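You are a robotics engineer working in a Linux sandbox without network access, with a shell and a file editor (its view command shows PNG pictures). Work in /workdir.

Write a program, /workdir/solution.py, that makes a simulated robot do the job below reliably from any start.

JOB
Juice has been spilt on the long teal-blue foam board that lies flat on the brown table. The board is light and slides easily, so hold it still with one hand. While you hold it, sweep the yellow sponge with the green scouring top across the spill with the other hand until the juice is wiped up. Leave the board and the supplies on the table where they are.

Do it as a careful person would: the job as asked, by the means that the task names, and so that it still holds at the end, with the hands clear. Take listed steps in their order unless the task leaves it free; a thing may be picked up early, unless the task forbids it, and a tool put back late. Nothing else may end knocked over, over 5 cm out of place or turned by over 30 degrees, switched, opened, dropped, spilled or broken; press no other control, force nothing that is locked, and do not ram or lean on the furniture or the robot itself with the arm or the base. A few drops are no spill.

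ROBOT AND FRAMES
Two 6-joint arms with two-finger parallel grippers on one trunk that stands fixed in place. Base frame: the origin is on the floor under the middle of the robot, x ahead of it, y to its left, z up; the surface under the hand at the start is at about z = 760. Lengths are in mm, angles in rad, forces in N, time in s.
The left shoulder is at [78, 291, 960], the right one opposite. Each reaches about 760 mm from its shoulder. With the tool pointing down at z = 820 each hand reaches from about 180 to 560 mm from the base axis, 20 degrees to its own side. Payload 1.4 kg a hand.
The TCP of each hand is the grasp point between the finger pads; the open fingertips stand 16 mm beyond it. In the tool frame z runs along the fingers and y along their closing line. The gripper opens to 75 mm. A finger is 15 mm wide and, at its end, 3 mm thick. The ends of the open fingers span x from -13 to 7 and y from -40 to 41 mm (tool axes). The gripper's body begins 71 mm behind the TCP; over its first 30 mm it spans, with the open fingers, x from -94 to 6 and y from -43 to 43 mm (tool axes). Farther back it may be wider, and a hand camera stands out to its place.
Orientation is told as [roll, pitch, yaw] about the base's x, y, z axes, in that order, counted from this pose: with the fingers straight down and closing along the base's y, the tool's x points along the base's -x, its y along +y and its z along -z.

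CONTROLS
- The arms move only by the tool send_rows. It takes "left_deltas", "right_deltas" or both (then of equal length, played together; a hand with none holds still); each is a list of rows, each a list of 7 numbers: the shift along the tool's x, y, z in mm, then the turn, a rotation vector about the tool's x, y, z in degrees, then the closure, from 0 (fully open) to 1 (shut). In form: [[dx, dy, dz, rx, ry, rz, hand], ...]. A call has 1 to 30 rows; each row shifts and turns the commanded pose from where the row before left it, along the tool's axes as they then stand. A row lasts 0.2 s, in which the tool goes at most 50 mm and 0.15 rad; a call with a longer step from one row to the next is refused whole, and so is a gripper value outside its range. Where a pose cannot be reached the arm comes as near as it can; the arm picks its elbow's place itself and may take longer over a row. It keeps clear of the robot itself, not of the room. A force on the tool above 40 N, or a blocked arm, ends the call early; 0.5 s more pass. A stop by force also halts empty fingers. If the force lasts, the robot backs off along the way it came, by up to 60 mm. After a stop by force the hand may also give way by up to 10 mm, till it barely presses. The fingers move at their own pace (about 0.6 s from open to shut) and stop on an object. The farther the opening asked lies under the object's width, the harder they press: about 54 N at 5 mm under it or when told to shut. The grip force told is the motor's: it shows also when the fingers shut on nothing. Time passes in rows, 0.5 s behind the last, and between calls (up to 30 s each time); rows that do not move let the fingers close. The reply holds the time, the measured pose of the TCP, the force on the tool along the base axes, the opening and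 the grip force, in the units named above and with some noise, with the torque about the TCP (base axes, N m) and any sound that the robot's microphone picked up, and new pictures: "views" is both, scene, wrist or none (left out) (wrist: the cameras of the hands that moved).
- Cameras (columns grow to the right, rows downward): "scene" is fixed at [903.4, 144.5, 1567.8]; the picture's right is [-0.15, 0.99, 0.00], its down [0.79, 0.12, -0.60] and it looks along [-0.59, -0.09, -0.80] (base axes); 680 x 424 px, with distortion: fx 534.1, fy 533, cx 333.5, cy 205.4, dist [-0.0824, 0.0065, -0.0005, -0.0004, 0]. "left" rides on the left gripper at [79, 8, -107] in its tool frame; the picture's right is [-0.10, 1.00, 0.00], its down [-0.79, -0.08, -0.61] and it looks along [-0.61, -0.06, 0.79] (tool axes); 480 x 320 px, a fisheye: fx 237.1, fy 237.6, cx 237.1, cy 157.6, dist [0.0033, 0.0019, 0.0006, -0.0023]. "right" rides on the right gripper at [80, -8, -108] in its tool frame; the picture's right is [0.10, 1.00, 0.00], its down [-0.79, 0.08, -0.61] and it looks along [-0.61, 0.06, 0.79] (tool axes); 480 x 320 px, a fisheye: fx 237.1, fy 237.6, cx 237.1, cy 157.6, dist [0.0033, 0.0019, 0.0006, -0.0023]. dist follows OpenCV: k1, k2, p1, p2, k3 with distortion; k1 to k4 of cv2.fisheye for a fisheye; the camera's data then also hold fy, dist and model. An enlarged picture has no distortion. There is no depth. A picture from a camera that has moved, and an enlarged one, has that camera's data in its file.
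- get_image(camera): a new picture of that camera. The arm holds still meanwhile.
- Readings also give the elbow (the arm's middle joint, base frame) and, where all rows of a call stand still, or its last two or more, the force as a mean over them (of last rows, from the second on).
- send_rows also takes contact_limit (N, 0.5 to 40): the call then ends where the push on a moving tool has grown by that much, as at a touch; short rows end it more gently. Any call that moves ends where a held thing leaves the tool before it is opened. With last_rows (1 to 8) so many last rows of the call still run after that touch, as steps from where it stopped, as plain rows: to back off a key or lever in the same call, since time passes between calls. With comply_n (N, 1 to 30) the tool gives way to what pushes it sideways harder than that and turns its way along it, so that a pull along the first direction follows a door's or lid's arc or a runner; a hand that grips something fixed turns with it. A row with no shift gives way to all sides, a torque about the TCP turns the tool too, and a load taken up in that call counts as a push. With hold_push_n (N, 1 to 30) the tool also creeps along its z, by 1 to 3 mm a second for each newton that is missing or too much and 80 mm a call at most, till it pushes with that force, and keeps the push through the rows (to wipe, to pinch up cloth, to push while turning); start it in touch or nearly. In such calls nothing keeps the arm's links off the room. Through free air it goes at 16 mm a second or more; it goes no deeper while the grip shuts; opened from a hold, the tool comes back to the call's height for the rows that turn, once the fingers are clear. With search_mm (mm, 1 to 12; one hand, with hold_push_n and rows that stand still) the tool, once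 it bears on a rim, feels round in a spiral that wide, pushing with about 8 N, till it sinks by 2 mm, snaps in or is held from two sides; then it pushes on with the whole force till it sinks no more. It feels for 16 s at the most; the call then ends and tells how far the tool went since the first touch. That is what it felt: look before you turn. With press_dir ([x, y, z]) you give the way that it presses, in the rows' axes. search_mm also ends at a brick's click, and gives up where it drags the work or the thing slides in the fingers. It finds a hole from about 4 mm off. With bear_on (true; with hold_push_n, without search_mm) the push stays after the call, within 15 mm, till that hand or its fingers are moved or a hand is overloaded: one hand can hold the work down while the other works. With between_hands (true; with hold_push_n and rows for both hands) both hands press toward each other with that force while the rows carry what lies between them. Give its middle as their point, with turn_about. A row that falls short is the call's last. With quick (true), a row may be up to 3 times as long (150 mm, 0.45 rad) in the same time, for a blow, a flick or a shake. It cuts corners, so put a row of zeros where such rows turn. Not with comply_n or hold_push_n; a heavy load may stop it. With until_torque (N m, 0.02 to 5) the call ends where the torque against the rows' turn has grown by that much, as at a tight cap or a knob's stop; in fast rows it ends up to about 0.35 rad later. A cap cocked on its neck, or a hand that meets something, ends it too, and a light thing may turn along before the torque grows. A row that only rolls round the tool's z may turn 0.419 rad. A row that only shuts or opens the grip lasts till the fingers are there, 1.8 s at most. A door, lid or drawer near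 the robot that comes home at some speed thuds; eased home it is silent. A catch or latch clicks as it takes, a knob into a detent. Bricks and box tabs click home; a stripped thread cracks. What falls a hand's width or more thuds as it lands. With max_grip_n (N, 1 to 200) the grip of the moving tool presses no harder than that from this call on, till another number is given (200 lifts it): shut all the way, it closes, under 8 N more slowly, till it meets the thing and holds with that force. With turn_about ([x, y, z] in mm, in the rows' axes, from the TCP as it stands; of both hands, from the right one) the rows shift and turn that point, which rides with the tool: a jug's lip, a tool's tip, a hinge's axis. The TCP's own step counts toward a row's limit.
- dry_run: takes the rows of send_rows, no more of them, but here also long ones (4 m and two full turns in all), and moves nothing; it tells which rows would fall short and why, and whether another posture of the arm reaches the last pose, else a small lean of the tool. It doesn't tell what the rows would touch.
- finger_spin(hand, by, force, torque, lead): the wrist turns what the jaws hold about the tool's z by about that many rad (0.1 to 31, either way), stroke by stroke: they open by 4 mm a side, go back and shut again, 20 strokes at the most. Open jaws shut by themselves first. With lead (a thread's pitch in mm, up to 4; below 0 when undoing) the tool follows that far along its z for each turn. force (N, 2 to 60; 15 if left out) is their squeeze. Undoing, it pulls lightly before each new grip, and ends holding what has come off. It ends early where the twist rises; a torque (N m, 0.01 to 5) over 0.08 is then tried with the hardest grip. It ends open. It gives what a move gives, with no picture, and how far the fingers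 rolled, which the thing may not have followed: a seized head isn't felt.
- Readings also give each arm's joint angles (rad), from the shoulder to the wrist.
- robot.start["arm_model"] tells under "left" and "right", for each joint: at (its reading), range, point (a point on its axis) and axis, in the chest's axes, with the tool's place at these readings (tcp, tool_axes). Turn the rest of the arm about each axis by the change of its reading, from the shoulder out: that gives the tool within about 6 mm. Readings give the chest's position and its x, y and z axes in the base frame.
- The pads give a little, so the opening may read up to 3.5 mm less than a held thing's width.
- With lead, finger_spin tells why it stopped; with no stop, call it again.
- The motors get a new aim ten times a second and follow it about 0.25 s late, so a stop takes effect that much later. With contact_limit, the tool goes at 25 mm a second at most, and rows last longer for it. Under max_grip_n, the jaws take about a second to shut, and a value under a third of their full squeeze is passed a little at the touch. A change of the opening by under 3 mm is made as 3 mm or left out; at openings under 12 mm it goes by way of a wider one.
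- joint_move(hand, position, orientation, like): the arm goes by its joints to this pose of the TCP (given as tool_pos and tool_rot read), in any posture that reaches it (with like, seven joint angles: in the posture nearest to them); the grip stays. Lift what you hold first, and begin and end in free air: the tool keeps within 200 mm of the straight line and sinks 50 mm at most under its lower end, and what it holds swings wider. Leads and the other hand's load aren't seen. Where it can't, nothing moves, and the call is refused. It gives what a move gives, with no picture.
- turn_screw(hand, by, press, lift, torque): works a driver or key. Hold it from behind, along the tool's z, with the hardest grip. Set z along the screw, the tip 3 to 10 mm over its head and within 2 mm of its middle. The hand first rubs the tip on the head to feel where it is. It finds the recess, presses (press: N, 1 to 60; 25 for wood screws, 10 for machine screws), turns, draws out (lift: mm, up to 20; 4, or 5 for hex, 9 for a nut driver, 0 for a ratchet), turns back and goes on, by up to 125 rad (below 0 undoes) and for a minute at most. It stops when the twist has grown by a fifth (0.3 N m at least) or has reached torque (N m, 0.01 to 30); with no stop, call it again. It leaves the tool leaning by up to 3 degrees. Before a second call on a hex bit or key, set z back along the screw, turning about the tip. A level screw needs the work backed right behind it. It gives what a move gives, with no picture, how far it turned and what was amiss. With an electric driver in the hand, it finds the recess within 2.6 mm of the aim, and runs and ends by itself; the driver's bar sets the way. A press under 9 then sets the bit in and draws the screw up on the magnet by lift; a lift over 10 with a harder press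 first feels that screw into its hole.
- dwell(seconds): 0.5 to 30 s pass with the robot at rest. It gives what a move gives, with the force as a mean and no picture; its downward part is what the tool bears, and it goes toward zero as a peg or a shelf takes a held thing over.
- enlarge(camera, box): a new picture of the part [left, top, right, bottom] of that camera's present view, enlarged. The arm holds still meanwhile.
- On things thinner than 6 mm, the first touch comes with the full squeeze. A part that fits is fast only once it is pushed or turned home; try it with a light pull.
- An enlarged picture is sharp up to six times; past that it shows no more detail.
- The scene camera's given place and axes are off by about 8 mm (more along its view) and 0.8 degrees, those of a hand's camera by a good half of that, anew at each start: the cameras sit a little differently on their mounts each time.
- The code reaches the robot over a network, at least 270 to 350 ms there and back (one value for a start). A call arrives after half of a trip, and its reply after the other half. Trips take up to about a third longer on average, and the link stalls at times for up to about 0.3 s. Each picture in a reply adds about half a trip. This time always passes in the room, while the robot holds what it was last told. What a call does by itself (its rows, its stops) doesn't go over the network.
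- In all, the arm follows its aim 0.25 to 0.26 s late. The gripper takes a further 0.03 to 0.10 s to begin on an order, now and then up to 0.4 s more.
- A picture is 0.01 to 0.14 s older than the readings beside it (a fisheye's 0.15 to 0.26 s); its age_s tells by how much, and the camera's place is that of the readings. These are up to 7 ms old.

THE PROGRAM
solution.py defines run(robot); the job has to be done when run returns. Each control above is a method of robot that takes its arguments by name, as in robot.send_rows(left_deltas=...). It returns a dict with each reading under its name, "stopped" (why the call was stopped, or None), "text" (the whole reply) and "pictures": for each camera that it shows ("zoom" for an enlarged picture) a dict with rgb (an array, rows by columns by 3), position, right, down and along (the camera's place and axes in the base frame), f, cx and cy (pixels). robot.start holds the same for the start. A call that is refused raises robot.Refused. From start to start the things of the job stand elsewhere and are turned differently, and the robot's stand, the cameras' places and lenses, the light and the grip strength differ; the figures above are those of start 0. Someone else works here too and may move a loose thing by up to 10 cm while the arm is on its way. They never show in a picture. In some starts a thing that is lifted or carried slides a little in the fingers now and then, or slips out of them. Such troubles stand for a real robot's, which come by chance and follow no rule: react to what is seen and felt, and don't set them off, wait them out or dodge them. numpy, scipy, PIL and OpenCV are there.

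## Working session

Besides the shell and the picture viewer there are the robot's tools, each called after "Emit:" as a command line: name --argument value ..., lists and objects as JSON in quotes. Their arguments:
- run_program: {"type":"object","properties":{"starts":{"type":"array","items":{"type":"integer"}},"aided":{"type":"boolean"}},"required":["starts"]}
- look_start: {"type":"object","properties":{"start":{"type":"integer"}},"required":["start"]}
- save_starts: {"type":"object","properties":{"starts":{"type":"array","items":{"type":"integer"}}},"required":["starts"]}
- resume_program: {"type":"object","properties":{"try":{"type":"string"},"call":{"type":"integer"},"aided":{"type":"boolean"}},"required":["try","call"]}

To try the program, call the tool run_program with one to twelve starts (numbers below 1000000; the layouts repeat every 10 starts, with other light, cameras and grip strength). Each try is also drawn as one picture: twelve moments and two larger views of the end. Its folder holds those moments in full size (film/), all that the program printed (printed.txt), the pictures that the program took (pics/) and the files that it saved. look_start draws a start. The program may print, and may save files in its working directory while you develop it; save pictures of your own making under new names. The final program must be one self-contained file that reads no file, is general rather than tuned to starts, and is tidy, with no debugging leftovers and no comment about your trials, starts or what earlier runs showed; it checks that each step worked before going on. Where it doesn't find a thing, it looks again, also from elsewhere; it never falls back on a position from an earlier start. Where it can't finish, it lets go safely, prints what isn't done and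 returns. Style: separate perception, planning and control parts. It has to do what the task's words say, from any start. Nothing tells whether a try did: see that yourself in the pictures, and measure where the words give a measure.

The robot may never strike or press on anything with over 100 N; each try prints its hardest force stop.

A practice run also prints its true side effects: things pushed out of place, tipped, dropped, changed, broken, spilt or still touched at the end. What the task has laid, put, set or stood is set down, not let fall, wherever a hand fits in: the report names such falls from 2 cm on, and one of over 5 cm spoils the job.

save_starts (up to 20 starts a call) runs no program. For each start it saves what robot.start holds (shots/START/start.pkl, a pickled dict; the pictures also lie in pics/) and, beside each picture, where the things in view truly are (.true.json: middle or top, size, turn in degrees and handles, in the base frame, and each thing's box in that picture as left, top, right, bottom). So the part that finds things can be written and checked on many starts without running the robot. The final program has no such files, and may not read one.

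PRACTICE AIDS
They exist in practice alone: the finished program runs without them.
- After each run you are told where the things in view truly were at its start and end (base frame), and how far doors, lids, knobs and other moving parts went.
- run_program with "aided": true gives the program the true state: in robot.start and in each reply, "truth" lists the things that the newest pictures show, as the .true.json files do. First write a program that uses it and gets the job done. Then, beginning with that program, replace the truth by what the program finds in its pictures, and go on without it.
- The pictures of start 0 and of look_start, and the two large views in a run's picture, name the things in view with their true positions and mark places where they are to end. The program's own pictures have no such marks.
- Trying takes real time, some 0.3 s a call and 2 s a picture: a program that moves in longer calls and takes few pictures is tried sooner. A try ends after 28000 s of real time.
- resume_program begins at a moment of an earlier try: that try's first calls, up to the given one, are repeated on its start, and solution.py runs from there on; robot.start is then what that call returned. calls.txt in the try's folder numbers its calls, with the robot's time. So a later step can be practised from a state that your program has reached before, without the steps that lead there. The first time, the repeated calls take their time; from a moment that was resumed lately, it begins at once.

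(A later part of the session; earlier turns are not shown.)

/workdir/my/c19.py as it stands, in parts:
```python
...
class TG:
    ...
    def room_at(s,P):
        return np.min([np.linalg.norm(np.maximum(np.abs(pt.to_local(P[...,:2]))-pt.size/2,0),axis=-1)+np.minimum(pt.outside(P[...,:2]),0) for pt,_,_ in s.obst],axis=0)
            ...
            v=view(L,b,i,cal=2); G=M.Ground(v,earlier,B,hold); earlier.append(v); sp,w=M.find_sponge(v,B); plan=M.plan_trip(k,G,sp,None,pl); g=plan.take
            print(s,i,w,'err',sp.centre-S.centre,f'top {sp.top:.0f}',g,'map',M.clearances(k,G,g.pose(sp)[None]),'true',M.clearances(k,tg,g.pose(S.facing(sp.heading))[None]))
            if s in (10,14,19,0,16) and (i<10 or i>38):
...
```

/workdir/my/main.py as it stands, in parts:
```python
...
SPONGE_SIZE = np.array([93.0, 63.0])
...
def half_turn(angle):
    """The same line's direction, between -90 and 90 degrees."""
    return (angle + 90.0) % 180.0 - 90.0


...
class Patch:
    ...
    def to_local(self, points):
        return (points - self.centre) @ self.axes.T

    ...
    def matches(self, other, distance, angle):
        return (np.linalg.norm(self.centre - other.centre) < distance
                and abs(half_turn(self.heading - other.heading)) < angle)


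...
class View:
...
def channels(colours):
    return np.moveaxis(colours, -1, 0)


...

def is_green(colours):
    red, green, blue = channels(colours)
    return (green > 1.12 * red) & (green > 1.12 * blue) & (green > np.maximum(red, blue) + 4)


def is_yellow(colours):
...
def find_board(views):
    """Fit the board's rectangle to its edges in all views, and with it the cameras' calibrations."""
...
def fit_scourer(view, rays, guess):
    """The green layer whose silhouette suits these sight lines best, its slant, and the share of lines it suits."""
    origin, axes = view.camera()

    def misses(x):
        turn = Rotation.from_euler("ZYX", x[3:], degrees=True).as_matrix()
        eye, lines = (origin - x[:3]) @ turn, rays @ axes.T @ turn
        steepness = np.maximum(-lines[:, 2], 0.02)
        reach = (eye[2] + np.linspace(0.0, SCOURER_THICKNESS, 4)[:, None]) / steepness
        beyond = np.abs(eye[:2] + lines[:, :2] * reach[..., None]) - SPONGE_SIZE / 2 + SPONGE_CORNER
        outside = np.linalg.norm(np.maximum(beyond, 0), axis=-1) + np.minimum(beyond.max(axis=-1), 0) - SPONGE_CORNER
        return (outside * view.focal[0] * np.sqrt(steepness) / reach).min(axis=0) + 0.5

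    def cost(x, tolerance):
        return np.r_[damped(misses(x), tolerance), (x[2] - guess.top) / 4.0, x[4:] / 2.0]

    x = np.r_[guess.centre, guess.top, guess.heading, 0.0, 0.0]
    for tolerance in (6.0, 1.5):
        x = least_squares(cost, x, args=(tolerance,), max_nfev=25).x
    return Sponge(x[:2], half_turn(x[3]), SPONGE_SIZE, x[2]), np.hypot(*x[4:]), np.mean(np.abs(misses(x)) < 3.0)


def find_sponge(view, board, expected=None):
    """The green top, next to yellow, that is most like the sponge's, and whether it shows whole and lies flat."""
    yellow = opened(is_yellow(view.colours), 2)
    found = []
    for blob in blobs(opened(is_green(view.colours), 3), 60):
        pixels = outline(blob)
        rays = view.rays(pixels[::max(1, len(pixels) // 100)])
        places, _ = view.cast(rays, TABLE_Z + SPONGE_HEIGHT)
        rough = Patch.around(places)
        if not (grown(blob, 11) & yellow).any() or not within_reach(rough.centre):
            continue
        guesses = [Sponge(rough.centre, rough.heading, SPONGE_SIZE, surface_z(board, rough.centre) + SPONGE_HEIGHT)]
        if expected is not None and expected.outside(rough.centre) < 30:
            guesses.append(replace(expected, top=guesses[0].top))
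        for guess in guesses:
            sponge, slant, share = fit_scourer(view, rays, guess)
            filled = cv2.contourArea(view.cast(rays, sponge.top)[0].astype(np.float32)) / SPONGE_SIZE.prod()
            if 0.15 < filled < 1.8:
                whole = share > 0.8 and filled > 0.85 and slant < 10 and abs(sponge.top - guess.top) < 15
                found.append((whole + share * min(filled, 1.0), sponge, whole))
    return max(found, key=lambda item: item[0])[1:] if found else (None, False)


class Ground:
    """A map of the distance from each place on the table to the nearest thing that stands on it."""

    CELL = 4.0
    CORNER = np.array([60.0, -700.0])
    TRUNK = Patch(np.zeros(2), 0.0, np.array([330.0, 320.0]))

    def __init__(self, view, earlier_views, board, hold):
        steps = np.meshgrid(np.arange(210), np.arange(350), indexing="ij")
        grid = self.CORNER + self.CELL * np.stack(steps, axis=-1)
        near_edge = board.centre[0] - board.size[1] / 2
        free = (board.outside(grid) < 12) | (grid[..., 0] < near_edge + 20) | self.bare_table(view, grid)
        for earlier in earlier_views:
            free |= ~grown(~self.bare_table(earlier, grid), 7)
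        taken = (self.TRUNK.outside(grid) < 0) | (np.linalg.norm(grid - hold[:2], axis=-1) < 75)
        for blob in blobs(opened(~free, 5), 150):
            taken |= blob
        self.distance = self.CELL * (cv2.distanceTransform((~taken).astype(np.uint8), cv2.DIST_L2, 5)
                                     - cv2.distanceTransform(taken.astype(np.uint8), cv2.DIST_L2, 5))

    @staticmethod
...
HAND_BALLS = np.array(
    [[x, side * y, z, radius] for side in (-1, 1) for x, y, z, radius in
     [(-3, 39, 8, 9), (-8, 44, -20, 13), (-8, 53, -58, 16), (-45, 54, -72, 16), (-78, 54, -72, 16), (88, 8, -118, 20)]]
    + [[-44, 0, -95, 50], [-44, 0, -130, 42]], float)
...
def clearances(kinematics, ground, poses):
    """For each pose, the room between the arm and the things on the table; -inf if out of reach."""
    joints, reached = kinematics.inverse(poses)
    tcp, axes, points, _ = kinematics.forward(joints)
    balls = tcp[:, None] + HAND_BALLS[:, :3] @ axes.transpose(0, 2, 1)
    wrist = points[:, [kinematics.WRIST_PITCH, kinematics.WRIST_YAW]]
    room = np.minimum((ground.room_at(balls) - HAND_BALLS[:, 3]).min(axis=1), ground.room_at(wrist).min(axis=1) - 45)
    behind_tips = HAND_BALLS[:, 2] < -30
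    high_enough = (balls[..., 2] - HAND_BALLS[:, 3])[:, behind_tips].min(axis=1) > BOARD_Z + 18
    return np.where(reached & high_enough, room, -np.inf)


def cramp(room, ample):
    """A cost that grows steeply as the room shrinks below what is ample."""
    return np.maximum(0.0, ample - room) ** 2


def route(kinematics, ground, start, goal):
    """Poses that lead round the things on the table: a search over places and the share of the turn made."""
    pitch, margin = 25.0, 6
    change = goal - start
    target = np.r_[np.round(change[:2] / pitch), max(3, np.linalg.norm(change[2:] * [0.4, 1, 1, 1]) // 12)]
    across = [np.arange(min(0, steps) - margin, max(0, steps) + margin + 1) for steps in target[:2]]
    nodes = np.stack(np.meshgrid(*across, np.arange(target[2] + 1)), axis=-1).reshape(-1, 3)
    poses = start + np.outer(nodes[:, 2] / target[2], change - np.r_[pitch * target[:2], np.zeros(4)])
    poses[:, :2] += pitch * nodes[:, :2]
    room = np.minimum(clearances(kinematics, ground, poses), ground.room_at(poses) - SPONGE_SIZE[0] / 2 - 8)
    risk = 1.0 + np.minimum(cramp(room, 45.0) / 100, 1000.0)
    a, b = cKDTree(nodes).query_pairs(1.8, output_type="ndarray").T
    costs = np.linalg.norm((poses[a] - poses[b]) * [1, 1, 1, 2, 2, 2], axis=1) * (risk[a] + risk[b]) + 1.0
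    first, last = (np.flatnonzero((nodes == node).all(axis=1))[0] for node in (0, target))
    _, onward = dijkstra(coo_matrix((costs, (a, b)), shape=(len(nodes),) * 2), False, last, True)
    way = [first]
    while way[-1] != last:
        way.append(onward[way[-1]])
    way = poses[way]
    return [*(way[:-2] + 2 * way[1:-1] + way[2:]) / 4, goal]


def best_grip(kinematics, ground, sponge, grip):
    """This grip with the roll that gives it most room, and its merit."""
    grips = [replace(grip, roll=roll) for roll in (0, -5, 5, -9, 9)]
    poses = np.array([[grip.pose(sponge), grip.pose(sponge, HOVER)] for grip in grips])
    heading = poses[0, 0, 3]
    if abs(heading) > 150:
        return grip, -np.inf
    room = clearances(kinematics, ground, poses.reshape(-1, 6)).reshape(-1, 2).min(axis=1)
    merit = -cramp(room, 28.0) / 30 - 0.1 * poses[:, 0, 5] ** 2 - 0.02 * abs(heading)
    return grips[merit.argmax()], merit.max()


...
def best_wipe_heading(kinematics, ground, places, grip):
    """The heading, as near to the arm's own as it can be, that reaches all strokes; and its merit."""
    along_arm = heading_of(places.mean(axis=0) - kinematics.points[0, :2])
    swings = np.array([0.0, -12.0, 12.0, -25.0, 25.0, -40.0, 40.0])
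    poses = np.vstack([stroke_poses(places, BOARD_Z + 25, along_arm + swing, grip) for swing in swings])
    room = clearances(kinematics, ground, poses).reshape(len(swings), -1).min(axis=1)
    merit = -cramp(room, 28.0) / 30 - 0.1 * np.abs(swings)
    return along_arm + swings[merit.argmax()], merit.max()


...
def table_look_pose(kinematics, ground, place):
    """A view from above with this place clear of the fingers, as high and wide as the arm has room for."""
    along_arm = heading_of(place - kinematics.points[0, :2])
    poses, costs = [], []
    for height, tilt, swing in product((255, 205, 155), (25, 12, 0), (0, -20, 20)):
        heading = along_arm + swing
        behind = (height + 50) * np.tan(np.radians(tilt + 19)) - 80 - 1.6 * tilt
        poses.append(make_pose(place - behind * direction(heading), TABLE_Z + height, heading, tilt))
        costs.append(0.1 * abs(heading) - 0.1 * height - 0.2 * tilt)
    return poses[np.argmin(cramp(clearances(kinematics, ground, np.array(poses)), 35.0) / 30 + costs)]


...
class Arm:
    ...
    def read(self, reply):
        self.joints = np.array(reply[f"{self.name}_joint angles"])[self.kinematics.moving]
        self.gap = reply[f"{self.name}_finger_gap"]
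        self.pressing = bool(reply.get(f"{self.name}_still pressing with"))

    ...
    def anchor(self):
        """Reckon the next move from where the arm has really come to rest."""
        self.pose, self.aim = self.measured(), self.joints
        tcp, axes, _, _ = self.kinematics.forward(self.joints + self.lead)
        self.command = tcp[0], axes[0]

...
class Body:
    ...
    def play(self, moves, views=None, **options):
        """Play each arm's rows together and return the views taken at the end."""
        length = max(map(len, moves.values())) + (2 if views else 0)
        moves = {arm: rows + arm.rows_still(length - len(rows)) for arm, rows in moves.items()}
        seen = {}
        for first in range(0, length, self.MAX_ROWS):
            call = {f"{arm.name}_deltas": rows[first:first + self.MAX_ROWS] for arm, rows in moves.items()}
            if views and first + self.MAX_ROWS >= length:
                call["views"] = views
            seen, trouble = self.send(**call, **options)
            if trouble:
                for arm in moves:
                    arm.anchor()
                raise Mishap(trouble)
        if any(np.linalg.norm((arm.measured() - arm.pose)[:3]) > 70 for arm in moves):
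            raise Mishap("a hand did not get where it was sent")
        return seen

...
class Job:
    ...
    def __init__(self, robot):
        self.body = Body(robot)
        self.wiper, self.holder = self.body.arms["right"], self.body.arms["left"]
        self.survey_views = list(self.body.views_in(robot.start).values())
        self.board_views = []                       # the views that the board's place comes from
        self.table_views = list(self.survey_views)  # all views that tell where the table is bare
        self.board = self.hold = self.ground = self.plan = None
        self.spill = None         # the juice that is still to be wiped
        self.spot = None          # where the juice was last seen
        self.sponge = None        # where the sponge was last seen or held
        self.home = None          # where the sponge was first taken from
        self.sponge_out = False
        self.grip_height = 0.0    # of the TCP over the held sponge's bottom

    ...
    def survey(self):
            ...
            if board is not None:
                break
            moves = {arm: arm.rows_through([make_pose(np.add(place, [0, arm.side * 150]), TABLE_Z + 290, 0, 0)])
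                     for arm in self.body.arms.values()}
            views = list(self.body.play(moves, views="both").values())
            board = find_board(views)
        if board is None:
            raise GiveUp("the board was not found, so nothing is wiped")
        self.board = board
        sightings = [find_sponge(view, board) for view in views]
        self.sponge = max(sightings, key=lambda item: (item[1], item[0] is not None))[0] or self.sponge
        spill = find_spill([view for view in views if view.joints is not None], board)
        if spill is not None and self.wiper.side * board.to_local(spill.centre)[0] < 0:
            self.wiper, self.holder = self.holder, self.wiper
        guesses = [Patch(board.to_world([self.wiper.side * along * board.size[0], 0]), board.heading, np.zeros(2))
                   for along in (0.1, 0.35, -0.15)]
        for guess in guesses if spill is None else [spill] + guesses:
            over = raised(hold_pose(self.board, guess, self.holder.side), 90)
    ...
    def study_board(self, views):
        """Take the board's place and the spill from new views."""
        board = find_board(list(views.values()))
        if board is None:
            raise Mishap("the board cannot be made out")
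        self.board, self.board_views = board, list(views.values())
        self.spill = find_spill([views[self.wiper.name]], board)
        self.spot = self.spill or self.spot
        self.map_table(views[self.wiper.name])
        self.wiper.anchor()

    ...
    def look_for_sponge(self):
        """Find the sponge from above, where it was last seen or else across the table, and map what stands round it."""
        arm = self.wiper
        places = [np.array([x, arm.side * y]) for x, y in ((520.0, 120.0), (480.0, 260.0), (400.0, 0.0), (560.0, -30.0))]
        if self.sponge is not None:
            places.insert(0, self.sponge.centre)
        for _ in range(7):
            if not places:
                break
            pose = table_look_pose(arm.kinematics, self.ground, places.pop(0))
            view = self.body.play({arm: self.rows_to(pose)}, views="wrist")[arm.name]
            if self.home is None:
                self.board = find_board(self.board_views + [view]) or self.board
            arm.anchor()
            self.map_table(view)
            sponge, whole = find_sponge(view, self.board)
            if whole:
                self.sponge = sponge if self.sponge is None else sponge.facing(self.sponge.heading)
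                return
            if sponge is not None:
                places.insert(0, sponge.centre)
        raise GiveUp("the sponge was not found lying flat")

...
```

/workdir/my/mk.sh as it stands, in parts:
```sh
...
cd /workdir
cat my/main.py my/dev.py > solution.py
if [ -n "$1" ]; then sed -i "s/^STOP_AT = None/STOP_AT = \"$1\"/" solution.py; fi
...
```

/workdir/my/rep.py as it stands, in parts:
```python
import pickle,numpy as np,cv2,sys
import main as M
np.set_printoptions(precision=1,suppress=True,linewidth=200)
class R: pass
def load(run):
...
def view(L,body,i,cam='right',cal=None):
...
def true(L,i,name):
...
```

View /workdir/my/a.png

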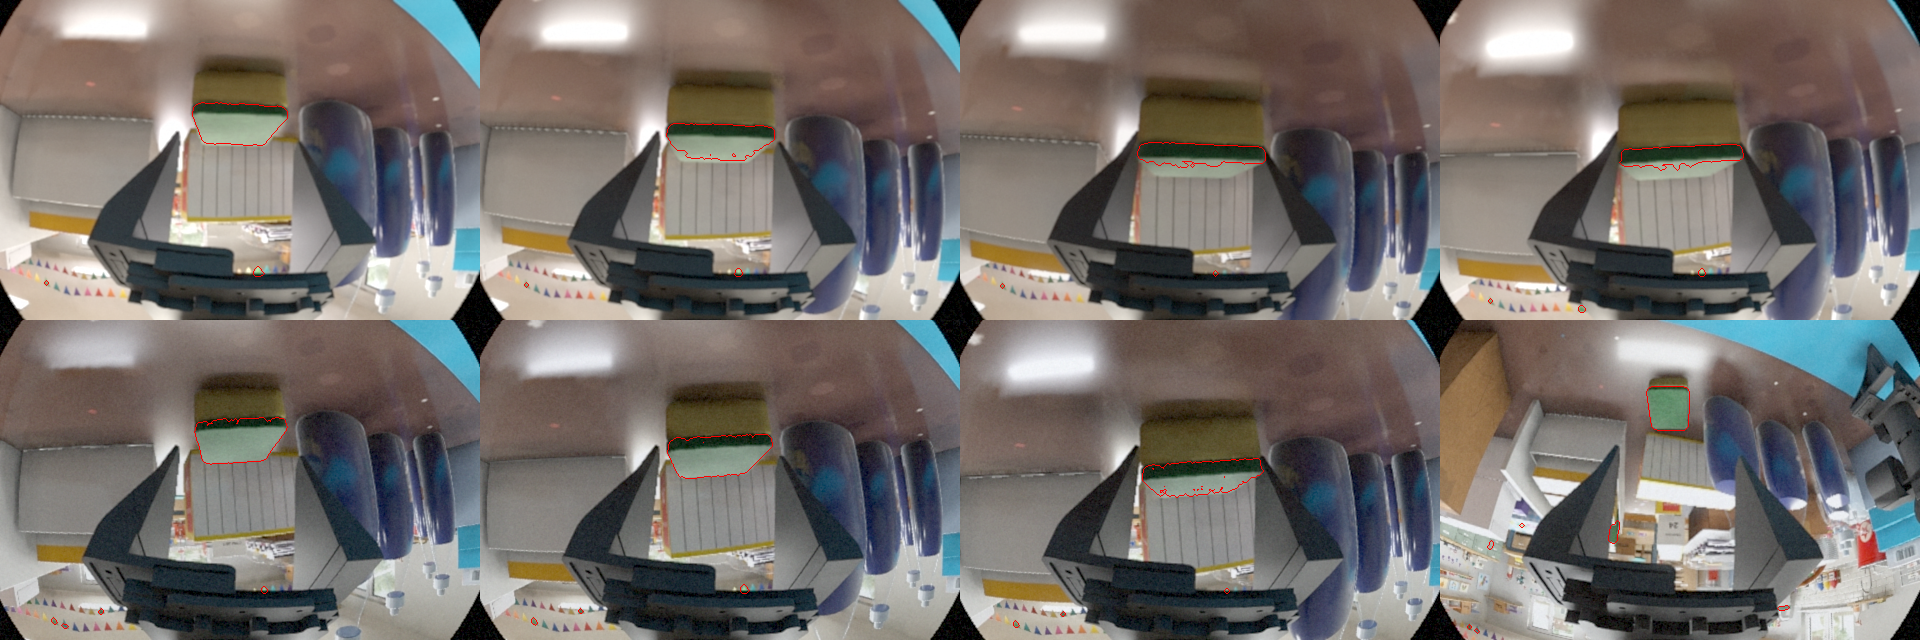

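```bash
cd /workdir; export OMP_NUM_THREADS=1; cp my/main.py my/main_v2.py
python3 - <<'E'
import re
p='my/main.py'; s=open(p).read()
def rep(a,b):
    global s
    assert s.count(a)==1,(s.count(a),a); s=s.replace(a,b)
rep('''def is_green(colours):
    red, green, blue = channels(colours)
    return (green > 1.12 * red) & (green > 1.12 * blue) & (green > np.maximum(red, blue) + 4)
''','''def is_green(colours):
    """Pale green counts too: the scourer washes out when it is seen at a flat angle."""
    red, green, blue = channels(colours)
    return (1.82 * green > red + blue) & (green > 1.03 * np.maximum(red, blue) + 3)
''')
rep('''    """The green layer whose silhouette suits these sight lines best, its slant, and the share of lines it suits."""''',
'''    """The green layer whose silhouette suits these sight lines best, its slant, and by how many pixels each misses it."""''')
rep('''np.hypot(*x[4:]), np.mean(np.abs(misses(x)) < 3.0)''','''np.hypot(*x[4:]), misses(x)''')
rep('''    """The green top, next to yellow, that is most like the sponge's, and whether it shows whole and lies flat."""''',
'''    """The green top, next to yellow, that is most like the sponge's, and whether its place is sure and it lies flat.

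    A place is sure when the whole top shows, or when a good part of its edge shows where it is expected.
    """''')
rep('''            sponge, slant, share = fit_scourer(view, rays, guess)
''','''            sponge, slant, misses = fit_scourer(view, rays, guess)
            share = np.mean(np.abs(misses) < 3.0)
''')
rep('''                whole = share > 0.8 and filled > 0.85 and slant < 10 and abs(sponge.top - guess.top) < 15
                found.append((whole + share * min(filled, 1.0), sponge, whole))
''','''                flat = slant < 10 and abs(sponge.top - guess.top) < 15
                whole = flat and share > 0.8 and filled > 0.85
                confirmed = (flat and share > 0.45 and np.mean(misses > 3.0) < 0.1
                             and expected is not None and sponge.matches(expected, 10, 10))
                found.append((2 * whole + confirmed + share * min(filled, 1.0), sponge, whole or confirmed))
''')
rep('''            if self.home is None:
                self.board = find_board(self.board_views + [view]) or self.board
            arm.anchor()
''','''            arm.anchor()
''')
rep('''        self.board_views = []                       # the views that the board's place comes from
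''','')
rep('''        self.board, self.board_views = board, list(views.values())
''','''        self.board = board
''')
open(p,'w').write(s)
E
cat > my/c21.py <<'E'
from rep import *
import glob,main_v2 as O
new=M.is_green
def strip(c):
    r,g,b=M.channels(c); return (g>1.3*r)&(g>1.3*b)&(g>np.maximum(r,b)+4)
for run in sorted(glob.glob('/workdir/runs/008*')):
    L,b=load(run.split('/')[-1]); print(run); prev=None
    for i,(tag,kw,r,st) in enumerate(L[:30]):
        if 'right' in r.get('pictures',{}) and ('sponge' in tag):
            v=view(L,b,i,cal=2); B=true(L,0,'teal foam board'); S=true(L,i,'sponge'); o=[]
            exp=None if 'look' in tag else prev
            for g in (new,O.is_green,strip):
                M.is_green=g; sp,w=M.find_sponge(v,B,exp)
                if g is new and w: keep=sp
                o.append('None' if sp is None else f"{int(w)} {S.to_local(sp.centre)} {M.half_turn(sp.heading-S.heading):5.1f} {sp.top:.0f}")
            prev=keep
            print(f'{i:3d} {tag[-16:]:16s}',*[f'{x:34s}' for x in o])
E
python3 my/c21.py
```

```text
/workdir/runs/008_start0
  5 /look_for_sponge 1 [13.5 -9.2]  -1.0 802            1 [14.  -9.2]  -1.2 802            1 [18.5 -9.5]  -1.1 798           
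  7 e_sponge/line_up 1 [ 2.3 -8.3]  -2.5 803            1 [ 4.2 -8.1]  -2.1 802            1 [19.9 -4. ]   0.5 792           
  8 e_sponge/line_up 1 [ 3.  -6.9]  -2.0 800            1 [ 4.7 -6.7]  -2.0 800            0 [17.6 -3.9]  -0.4 793           
  9 e_sponge/line_up 1 [ 2.8 -6.3]  -2.8 799            1 [ 4.5 -6.1]  -2.6 799            0 [16.5 -4.7]  -0.7 793           
 10 e_sponge/line_up 1 [ 1.2 -5.7]  -2.8 798            1 [ 4.7 -5.4]  -2.0 797            1 [ 6.6 -5.2]  -1.7 790           
 18 return_sponge    1 [ 4.4 -4.3]  -1.8 802            1 [ 6.6 -4.3]  -1.8 801            0 [18.8 -3.5]  -1.3 794           
/workdir/runs/008_start10
  5 /look_for_sponge 1 [ 7.6 -4.4]  -1.3 799            1 [ 8.4 -4.5]  -0.9 798            1 [12.8 -5. ]  -1.0 794           
  7 e_sponge/line_up 1 [ 1.4 -1.4]  -2.1 801            1 [ 4.  -1.2]  -1.9 799            0 [18.4 -0.3]  -3.7 792           
  8 e_sponge/line_up 1 [ 2.7 -0.8]  -2.6 800            1 [ 5.  -0.5]  -2.0 798            0 [13.8 -1.1]  -4.2 794           
  9 e_sponge/line_up 1 [1.9 0.1]  -1.4 800              1 [6.1 0.3]  -0.8 798              0 [14.7 -0.2]  -2.3 794           
 10 e_sponge/line_up 1 [0.3 0.2]  -2.8 799              1 [ 2.5 -2.2]  -7.6 794            0 [29.5  6.5]  82.4 786           
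 12 /look_for_sponge 1 [ 6.5 -0. ]  -1.4 800            1 [ 7.6 -0.2]  -1.1 799            1 [12.  -0.8]  -1.0 794           
 14 e_sponge/line_up 1 [ 1.9 -1.2]  -2.0 801            1 [ 4.4 -1.2]  -1.8 799            0 [17.  -2.2]  -3.2 793           
 15 e_sponge/line_up 1 [ 2.3 -0.5]  -2.0 800            1 [ 4.4 -0.4]  -1.9 798            0 [13.8 -0.5]  -3.9 794           
 16 e_sponge/line_up 1 [ 2.2 -0.1]  -2.0 800            1 [ 3.8 -0. ]  -1.7 798            0 [14.4 -0.7]  -3.0 793           
 17 e_sponge/line_up 1 [-0.5  0.6]  -2.1 799            1 [ 2.  -0.6]  -5.2 796            1 [ 6.2 -1.5]  -6.4 794           
 19 /look_for_sponge 1 [ 6.4 -0.1]  -1.4 800            1 [ 7.4 -0.1]  -1.0 799            1 [12.  -0.7]  -1.0 794           
 21 e_sponge/line_up 1 [ 1.5 -1.5]  -1.5 801            1 [ 4.1 -1.4]  -1.5 799            0 [17.5  1.2]  -1.0 792           
 22 e_sponge/line_up 1 [ 2.9 -0.7]  -2.2 800            1 [ 5.6 -0.5]  -2.0 798            0 [13.8 -1.5]  -5.1 794           
 23 e_sponge/line_up 1 [ 1.8 -0.4]  -1.9 799            1 [ 4.7 -0.1]  -1.2 798            0 [14.8  0. ]  -2.0 793           
 24 e_sponge/line_up 1 [-0.2  0.5]  -2.4 799            1 [8.1 2.2]   0.9 793              1 [5.9 1.3]   0.3 792             
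 26 /look_for_sponge 1 [ 7.4 -1. ]  -1.5 800            1 [ 8.5 -1. ]  -1.0 799            1 [12.9 -1.4]  -0.6 794           
 28 e_sponge/line_up 1 [ 1.4 -1.1]  -1.8 801            1 [ 4.3 -1.1]  -2.0 799            0 [18.1 -1.7]  -4.7 793           
 29 e_sponge/line_up 1 [ 2.8 -0. ]  -1.6 800            1 [5.3 0.2]  -1.2 799              0 [16.1  0.2]  -1.5 793           
/workdir/runs/008_start11
  5 /look_for_sponge 1 [-6.  -6.7]  -1.0 797            1 [-4.9 -6.6]  -0.8 796            1 [-1.3 -6.4]  -0.7 792           
  7 e_sponge/line_up 1 [-10.1  -4.1]  -1.1 793          1 [-8.5 -4.2]  -1.1 792            1 [-3.2 -4.2]  -0.9 788           
  8 e_sponge/line_up 1 [-8.  -3.6]  -1.1 792            1 [-7.  -3.7]  -1.3 791            1 [-2.8 -0.7]   3.7 788           
  9 e_sponge/line_up 1 [-8.4 -3. ]  -1.4 790            1 [-7.8 -3.1]  -1.6 790            1 [-4.6 -2.3]  -1.0 789           
 10 e_sponge/line_up 1 [-10.4  -2.9]  -2.0 790          1 [-10.   -2.9]  -2.5 790          1 [-6.  -4.9]  -6.3 787           
 18 return_sponge    1 [-9.6 -2.5]  -1.0 793            1 [-8.4 -2.5]  -1.0 792            1 [-0.7 -2.5]  -0.9 786           
/workdir/runs/008_start12
  5 /look_for_sponge 1 [7.8 4.3]  -0.4 796              1 [8.7 4.8]  -0.1 795              1 [11.   6.5]   0.6 791           
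  7 e_sponge/line_up 1 [8.4 4.2]  -0.0 797              1 [9.1 4.4]   0.2 797              1 [13.6  4.5]   0.1 792           
  8 e_sponge/line_up 1 [9.5 4.7]   0.0 797              1 [10.   4.7]  -0.0 796            1 [13.7  4.9]   0.1 791           
  9 e_sponge/line_up 1 [9.5 4.7]  -0.1 796              1 [9.9 4.7]  -0.1 796              1 [12.6  4.3]  -0.7 792           
 10 e_sponge/line_up 1 [9.6 5. ]  -0.0 795              1 [10.1  5. ]   0.2 795            1 [11.5  3.7]  -2.5 789           
 11 e_sponge/line_up 1 [8.2 5.3]   0.1 796              1 [8.3 5.2]   0.2 795              1 [17.1  5.1]   1.3 790           
 19 return_sponge    1 [5.9 5.6]  -0.1 798              1 [6.8 5.5]  -0.1 797              1 [10.8  5.6]   0.1 793           
/workdir/runs/008_start13
  5 /look_for_sponge 1 [ 8.8 -0. ]  -0.0 796            1 [9.5 0.9]   0.3 794              1 [11.   3.7]   0.5 791           
  7 e_sponge/line_up 1 [ 0.1 -3.1]  -0.9 796            1 [ 0.4 -3. ]  -0.8 796            1 [ 4.9 -2.7]  -0.4 792           
  8 e_sponge/line_up 1 [ 0.3 -3.4]  -0.7 795            1 [ 1.  -3.4]  -0.6 794            1 [ 3.7 -3.1]  -0.2 791           
  9 e_sponge/line_up 1 [ 0.5 -3.3]  -0.7 795            1 [ 0.8 -3.4]  -0.6 794            1 [ 3.8 -3. ]  -0.2 791           
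 10 e_sponge/line_up 1 [ 0.6 -3.8]  -0.7 794            1 [ 0.9 -3.8]  -0.7 793            1 [ 3.  -4.5]  -2.5 786           
 11 e_sponge/line_up 1 [-0.3 -3.6]  -0.5 793            1 [-0.3 -3.7]  -0.8 793            1 [ 3.2 -5.2]  -3.4 788           
 19 return_sponge    1 [-1.6 -1.7]  -0.4 797            1 [-0.8 -1.8]  -0.4 797            1 [ 3.1 -1.5]  -0.1 793           
/workdir/runs/008_start14
  5 /look_for_sponge 1 [ 3.9 -0.7]  -2.2 800            1 [ 4.7 -0.8]  -2.1 799            1 [ 8.8 -0.9]  -1.7 795           
  7 e_sponge/line_up 1 [-4.1  3.6]  -2.8 798            1 [-3.   3.8]  -2.5 797            1 [5.4 5. ]  -2.2 790             
  8 e_sponge/line_up 1 [-3.9  5.6]  -2.8 796            1 [-2.7  5.8]  -2.4 795            1 [4.2 6.5]  -1.9 790             
  9 e_sponge/line_up 1 [-3.5  5.9]  -2.9 795            1 [-2.4  6. ]  -2.7 794            1 [3.5 5.9]  -3.4 790             
 10 e_sponge/line_up 1 [-4.7  6.6]  -2.8 795            1 [-4.3  6.9]  -2.7 794            1 [0.4 6.6]  -2.9 790             
 18 return_sponge    1 [-4.3  7.1]  -2.2 798            1 [-2.9  7.3]  -2.0 797            0 [6.  8.3]  -1.2 790             
/workdir/runs/008_start15
  5 /look_for_sponge 1 [-6.9 -0.5]   0.1 798            1 [-6.6 -1.7]   0.3 797            1 [-6.6 -5.1]   0.1 793           
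  7 e_sponge/line_up 1 [-8.9  1.2]  -0.0 796            1 [-8.   1.2]   0.2 796            1 [-5.2  1.3]   0.3 793           
  8 e_sponge/line_up 1 [-4.9  2.8]   0.3 795            1 [-4.5  2.9]   0.5 795            1 [-2.   3.5]   1.5 791           
  9 e_sponge/line_up 1 [-4.1  3.5]   0.2 794            1 [-3.8  3.5]   0.3 794            1 [-1.9  4.5]   2.2 789           
 10 e_sponge/line_up 1 [-4.   3.9]   0.1 795            1 [-3.6  4. ]   0.2 795            1 [-0.4  5.3]   2.9 790           
 18 return_sponge    1 [-8.9  0.9]  -0.6 797            1 [-8.1  1. ]  -0.5 796            1 [-5.3  1.1]  -0.4 793           
/workdir/runs/008_start16
  5 /look_for_sponge 1 [7.7 2.2]  -0.2 794              1 [8.4 3.3]  -0.2 792              1 [9.9 5.6]  -0.4 789             
  7 e_sponge/line_up 1 [2.9 2. ]  -0.0 795              1 [3.5 2. ]   0.0 795              1 [9.  3.5]   2.9 789             
  8 e_sponge/line_up 1 [3.2 2.3]  -0.2 795              1 [3.8 2.2]  -0.1 794              1 [10.5  2.2]   0.6 789           
  9 e_sponge/line_up 1 [3.4 2.5]  -0.3 794              1 [3.9 2.5]  -0.3 793              None                              
 10 e_sponge/line_up 1 [3.2 2.3]   0.1 794              1 [3.7 2. ]  -0.4 793              1 [6.2 2.6]   0.2 792             
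 19 return_sponge    1 [1.2 3.1]   0.5 796              1 [1.9 3.1]   0.6 795              1 [5.8 3.1]   0.0 790             
/workdir/runs/008_start17
  5 /look_for_sponge 1 [-5.4 -2.6]   0.9 797            1 [-4.8 -3.4]   0.8 796            1 [-3.1 -5.4]   0.6 792           
  7 e_sponge/line_up 1 [-7.2 -4.6]   0.6 795            1 [-6.3 -4.6]   0.6 794            1 [-4.  -4.6]   0.7 791           
  8 e_sponge/line_up 1 [-3.7 -2.2]   1.2 793            1 [-3.2 -2.1]   1.3 792            1 [-1.7 -2. ]   1.5 790           
  9 e_sponge/line_up 1 [-2.6 -1.5]   1.0 792            1 [-2.4 -1.4]   1.1 792            1 [-1.7 -1.4]   1.2 788           
 10 e_sponge/line_up 1 [-2.9 -1.4]   1.5 792            1 [-2.4 -1.4]   1.4 792            1 [-2.  -1.7]   0.6 787           
 18 return_sponge    1 [-7.3 -4.9]  -0.0 795            1 [-6.6 -4.8]   0.0 794            1 [-4.3 -4.7]  -0.1 791           
/workdir/runs/008_start18
  5 /look_for_sponge 1 [0.8 3.1]   0.1 794              1 [1.5 2.5]  -0.1 793              1 [3.  0.5]  -0.5 790             
  7 e_sponge/line_up 1 [ 3.5 -0.5]   0.1 796            1 [ 4.7 -0.3]   0.0 795            1 [ 7.7 -0.1]   0.0 791           
  8 e_sponge/line_up 1 [6.3 1.8]   0.2 795              1 [6.8 1.9]   0.4 794              1 [8.9 2. ]   0.1 791             
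  9 e_sponge/line_up 1 [7.2 1.9]   0.2 794              1 [7.5 2. ]   0.3 794              1 [10.9  1.2]  -1.9 787           
 10 e_sponge/line_up 1 [6.9 2.2]   0.7 794              1 [7.1 2.3]   0.9 794              1 [12.4  1.2]  -1.2 790           
 18 return_sponge    1 [ 3.8 -0.3]   0.6 796            1 [ 4.6 -0.2]   0.4 795            1 [7.9 0.1]   0.7 792             
/workdir/runs/008_start19
  5 /look_for_sponge 1 [  4.8 -10.7]   0.0 798          1 [  5.9 -10.7]   0.2 797          1 [  9.2 -10.8]   0.1 793         
  7 e_sponge/line_up 1 [ 4.3 -7.1]  -1.0 797            1 [ 6.3 -6.8]  -0.9 796            0 [16.4 -4.1]   2.5 790           
  8 e_sponge/line_up 1 [ 6.1 -6.1]  -0.9 796            1 [ 7.9 -6. ]  -0.9 795            0 [16.6 -6.3]  -1.7 791           
  9 e_sponge/line_up 1 [ 6.4 -4.7]  -1.0 796            1 [ 8.7 -4.3]  -0.8 795            1 [15.2 -2.7]   0.9 792           
 10 e_sponge/line_up 1 [ 5.3 -1.6]  -1.4 796            1 [ 6.8 -1.4]  -1.2 795            1 [13.3 -0.7]  -1.4 792           
 11 e_sponge/line_up 1 [ 2.7 -1.2]  -0.6 796            1 [ 5.3 -1.1]  -0.1 795            1 [10.8 -1.7]  -1.6 791           
 19 return_sponge    1 [ 5.8 -3.6]  -0.8 798            1 [ 8.1 -3.3]  -0.5 796            0 [15.5 -2.7]  -0.5 793           
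/workdir/runs/008_start7
  5 /look_for_sponge 1 [ 1.6 -8.9]   0.2 795            1 [ 2.3 -9.7]  -0.0 793            1 [  4.  -11.8]  -0.3 790         
  7 e_sponge/line_up 1 [5.2 0.1]  -0.1 795              1 [6.1 0.1]   0.0 795              1 [ 9.4 -0.1]   0.0 791           
  8 e_sponge/line_up 1 [8.2 1.7]   0.2 795              1 [9.  1.7]   0.1 794              1 [11.6  1.6]   0.3 791           
  9 e_sponge/line_up 1 [9.7 1.8]   0.2 794              1 [10.1  1.8]   0.1 794            1 [12.7  2.3]   1.5 790           
 10 e_sponge/line_up 1 [9.4 1.9]   0.1 794              1 [9.8 1.9]   0.2 794              1 [13.3  1.3]  -0.2 791           
 18 return_sponge    1 [5.2 0.1]  -0.8 796              1 [6.3 0.1]  -0.8 795              1 [ 9.1 -0.2]  -0.9 792           
```

```bash
cd /workdir; export OMP_NUM_THREADS=1
python3 - <<'E'
p='my/main.py'; s=open(p).read()
def rep(a,b):
    global s
    assert s.count(a)==1,(s.count(a),a); s=s.replace(a,b)
rep('''/ reach).min(axis=0) + 0.5''','''/ reach).min(axis=0)''')
rep('''    CELL = 4.0
''','''    CELL = 4.0
    MARGIN = 7.0  # things are larger than their outline in the map
''')
rep('''                                     - cv2.distanceTransform(taken.astype(np.uint8), cv2.DIST_L2, 5))
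''','''                                     - cv2.distanceTransform(taken.astype(np.uint8), cv2.DIST_L2, 5)) - self.MARGIN
''')
rep('''    """For each pose, the room between the arm and the things on the table; -inf if out of reach."""''',
'''    """For each pose and each part of hand and wrist, its room to the things on the table; -inf if out of reach."""''')
rep('''    room = np.minimum((ground.room_at(balls) - HAND_BALLS[:, 3]).min(axis=1), ground.room_at(wrist).min(axis=1) - 45)
''','''    room = np.hstack([ground.room_at(balls) - HAND_BALLS[:, 3], ground.room_at(wrist) - 45])
''')
rep('''    return np.where(reached & high_enough, room, -np.inf)
''','''    return np.where((reached & high_enough)[:, None], room, -np.inf)
''')
rep('''def cramp(room, ample):
    """A cost that grows steeply as the room shrinks below what is ample."""
    return np.maximum(0.0, ample - room) ** 2
''','''def cramp(room, ample):
    """For each row of parts, a cost that grows steeply as their room shrinks below what is ample."""
    return (np.maximum(0.0, ample - room) ** 2).sum(axis=-1)
''')
rep('''    room = np.minimum(clearances(kinematics, ground, poses), ground.room_at(poses) - SPONGE_SIZE[0] / 2 - 8)
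    risk = 1.0 + np.minimum(cramp(room, 45.0) / 100, 1000.0)
''','''    room = np.column_stack([clearances(kinematics, ground, poses), ground.room_at(poses) - SPONGE_SIZE[0] / 2])
    risk = 1.0 + np.minimum(cramp(room, 40.0) / 100, 1000.0)
''')
rep('''    room = clearances(kinematics, ground, poses.reshape(-1, 6)).reshape(-1, 2).min(axis=1)
    merit = -cramp(room, 28.0) / 30 - 0.1 * poses''','''    room = clearances(kinematics, ground, poses.reshape(-1, 6)).reshape(len(grips), 2, -1).min(axis=1)
    merit = -cramp(room, 24.0) / 20 - 0.1 * poses''')
rep('''    room = clearances(kinematics, ground, poses).reshape(len(swings), -1).min(axis=1)
    merit = -cramp(room, 28.0) / 30 -''','''    room = clearances(kinematics, ground, poses).reshape(len(swings), len(places), -1).min(axis=1)
    merit = -cramp(room, 24.0) / 20 -''')
rep('''np.array(poses)), 35.0) / 30 + costs)]''','''np.array(poses)), 30.0) / 30 + costs)]''')
open(p,'w').write(s)
E
sed -i "s/'map',M.clearances(k,G,g.pose(sp)\[None\]),'true',M.clearances(k,tg,g.pose(S.facing(sp.heading))\[None\]))/'map',M.clearances(k,G,g.pose(sp)[None]).min().round(),'true',M.clearances(k,tg,g.pose(S.facing(sp.heading))[None]).min().round(),np.round(plan.wipe_heading))/" my/c19.py
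python3 my/c19.py
```

```text
0 5 True err [17.35 -6.65] top 800 Grip(flip=0.0, tilt=42, roll=9, behind=22.5) map 7.0 true 15.0 35.0
10 5 True err [10.89 -2.93] top 797 Grip(flip=0.0, tilt=42, roll=9, behind=22.5) map 16.0 true 15.0 36.0
10 12 True err [9.13 1.19] top 797 Grip(flip=0.0, tilt=42, roll=9, behind=22.5) map 0.0 true 15.0 36.0
10 19 True err [9.11 1.13] top 798 Grip(flip=0.0, tilt=42, roll=9, behind=22.5) map 0.0 true 15.0 36.0
10 26 True err [10.19  0.45] top 797 Grip(flip=0.0, tilt=42, roll=9, behind=22.5) map 12.0 true 15.0 36.0
10 33 True err [ 9.38 -0.65] top 798 Grip(flip=0.0, tilt=42, roll=9, behind=22.5) map 3.0 true 15.0 36.0
10 40 True err [10.68  0.47] top 798 Grip(flip=0.0, tilt=42, roll=9, behind=22.5) map 15.0 true 15.0 36.0
10 47 True err [ 9.93 -1.7 ] top 797 Grip(flip=0.0, tilt=42, roll=5, behind=22.5) map 3.0 true 9.0 36.0
11 5 True err [-5.03 -5.29] top 795 Grip(flip=0.0, tilt=38, roll=-5, behind=9.5) map 18.0 true 20.0 47.0
12 5 True err [11.34 -1.96] top 793 Grip(flip=0.0, tilt=34, roll=0, behind=8.5) map 58.0 true 77.0 46.0
13 5 True err [ 7.64 -6.89] top 793 Grip(flip=0.0, tilt=34, roll=0, behind=8.5) map 21.0 true 35.0 42.0
14 5 True err [6.58 0.27] top 798 Grip(flip=0.0, tilt=42, roll=9, behind=22.5) map 10.0 true 13.0 42.0
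15 5 True err [ 2.34 -7.03] top 796 Grip(flip=0.0, tilt=30, roll=0, behind=7.5) map 28.0 true 55.0 37.0
16 5 True err [ 7.68 -6.53] top 791 Grip(flip=0.0, tilt=38, roll=0, behind=9.5) map 27.0 true 28.0 52.0
17 5 True err [ 1.33 -5.44] top 795 Grip(flip=0.0, tilt=24, roll=0, behind=6.0) map 25.0 true 26.0 42.0
18 5 True err [0.75 2.81] top 791 Grip(flip=0.0, tilt=30, roll=0, behind=7.5) map 35.0 true 65.0 42.0
19 5 True err [  7.96 -10.43] top 796 Grip(flip=0.0, tilt=42, roll=9, behind=22.5) map 16.0 true 16.0 33.0
7 5 True err [10.7  -3.62] top 792 Grip(flip=0.0, tilt=24, roll=-5, behind=18.0) map 31.0 true 37.0 42.0
```

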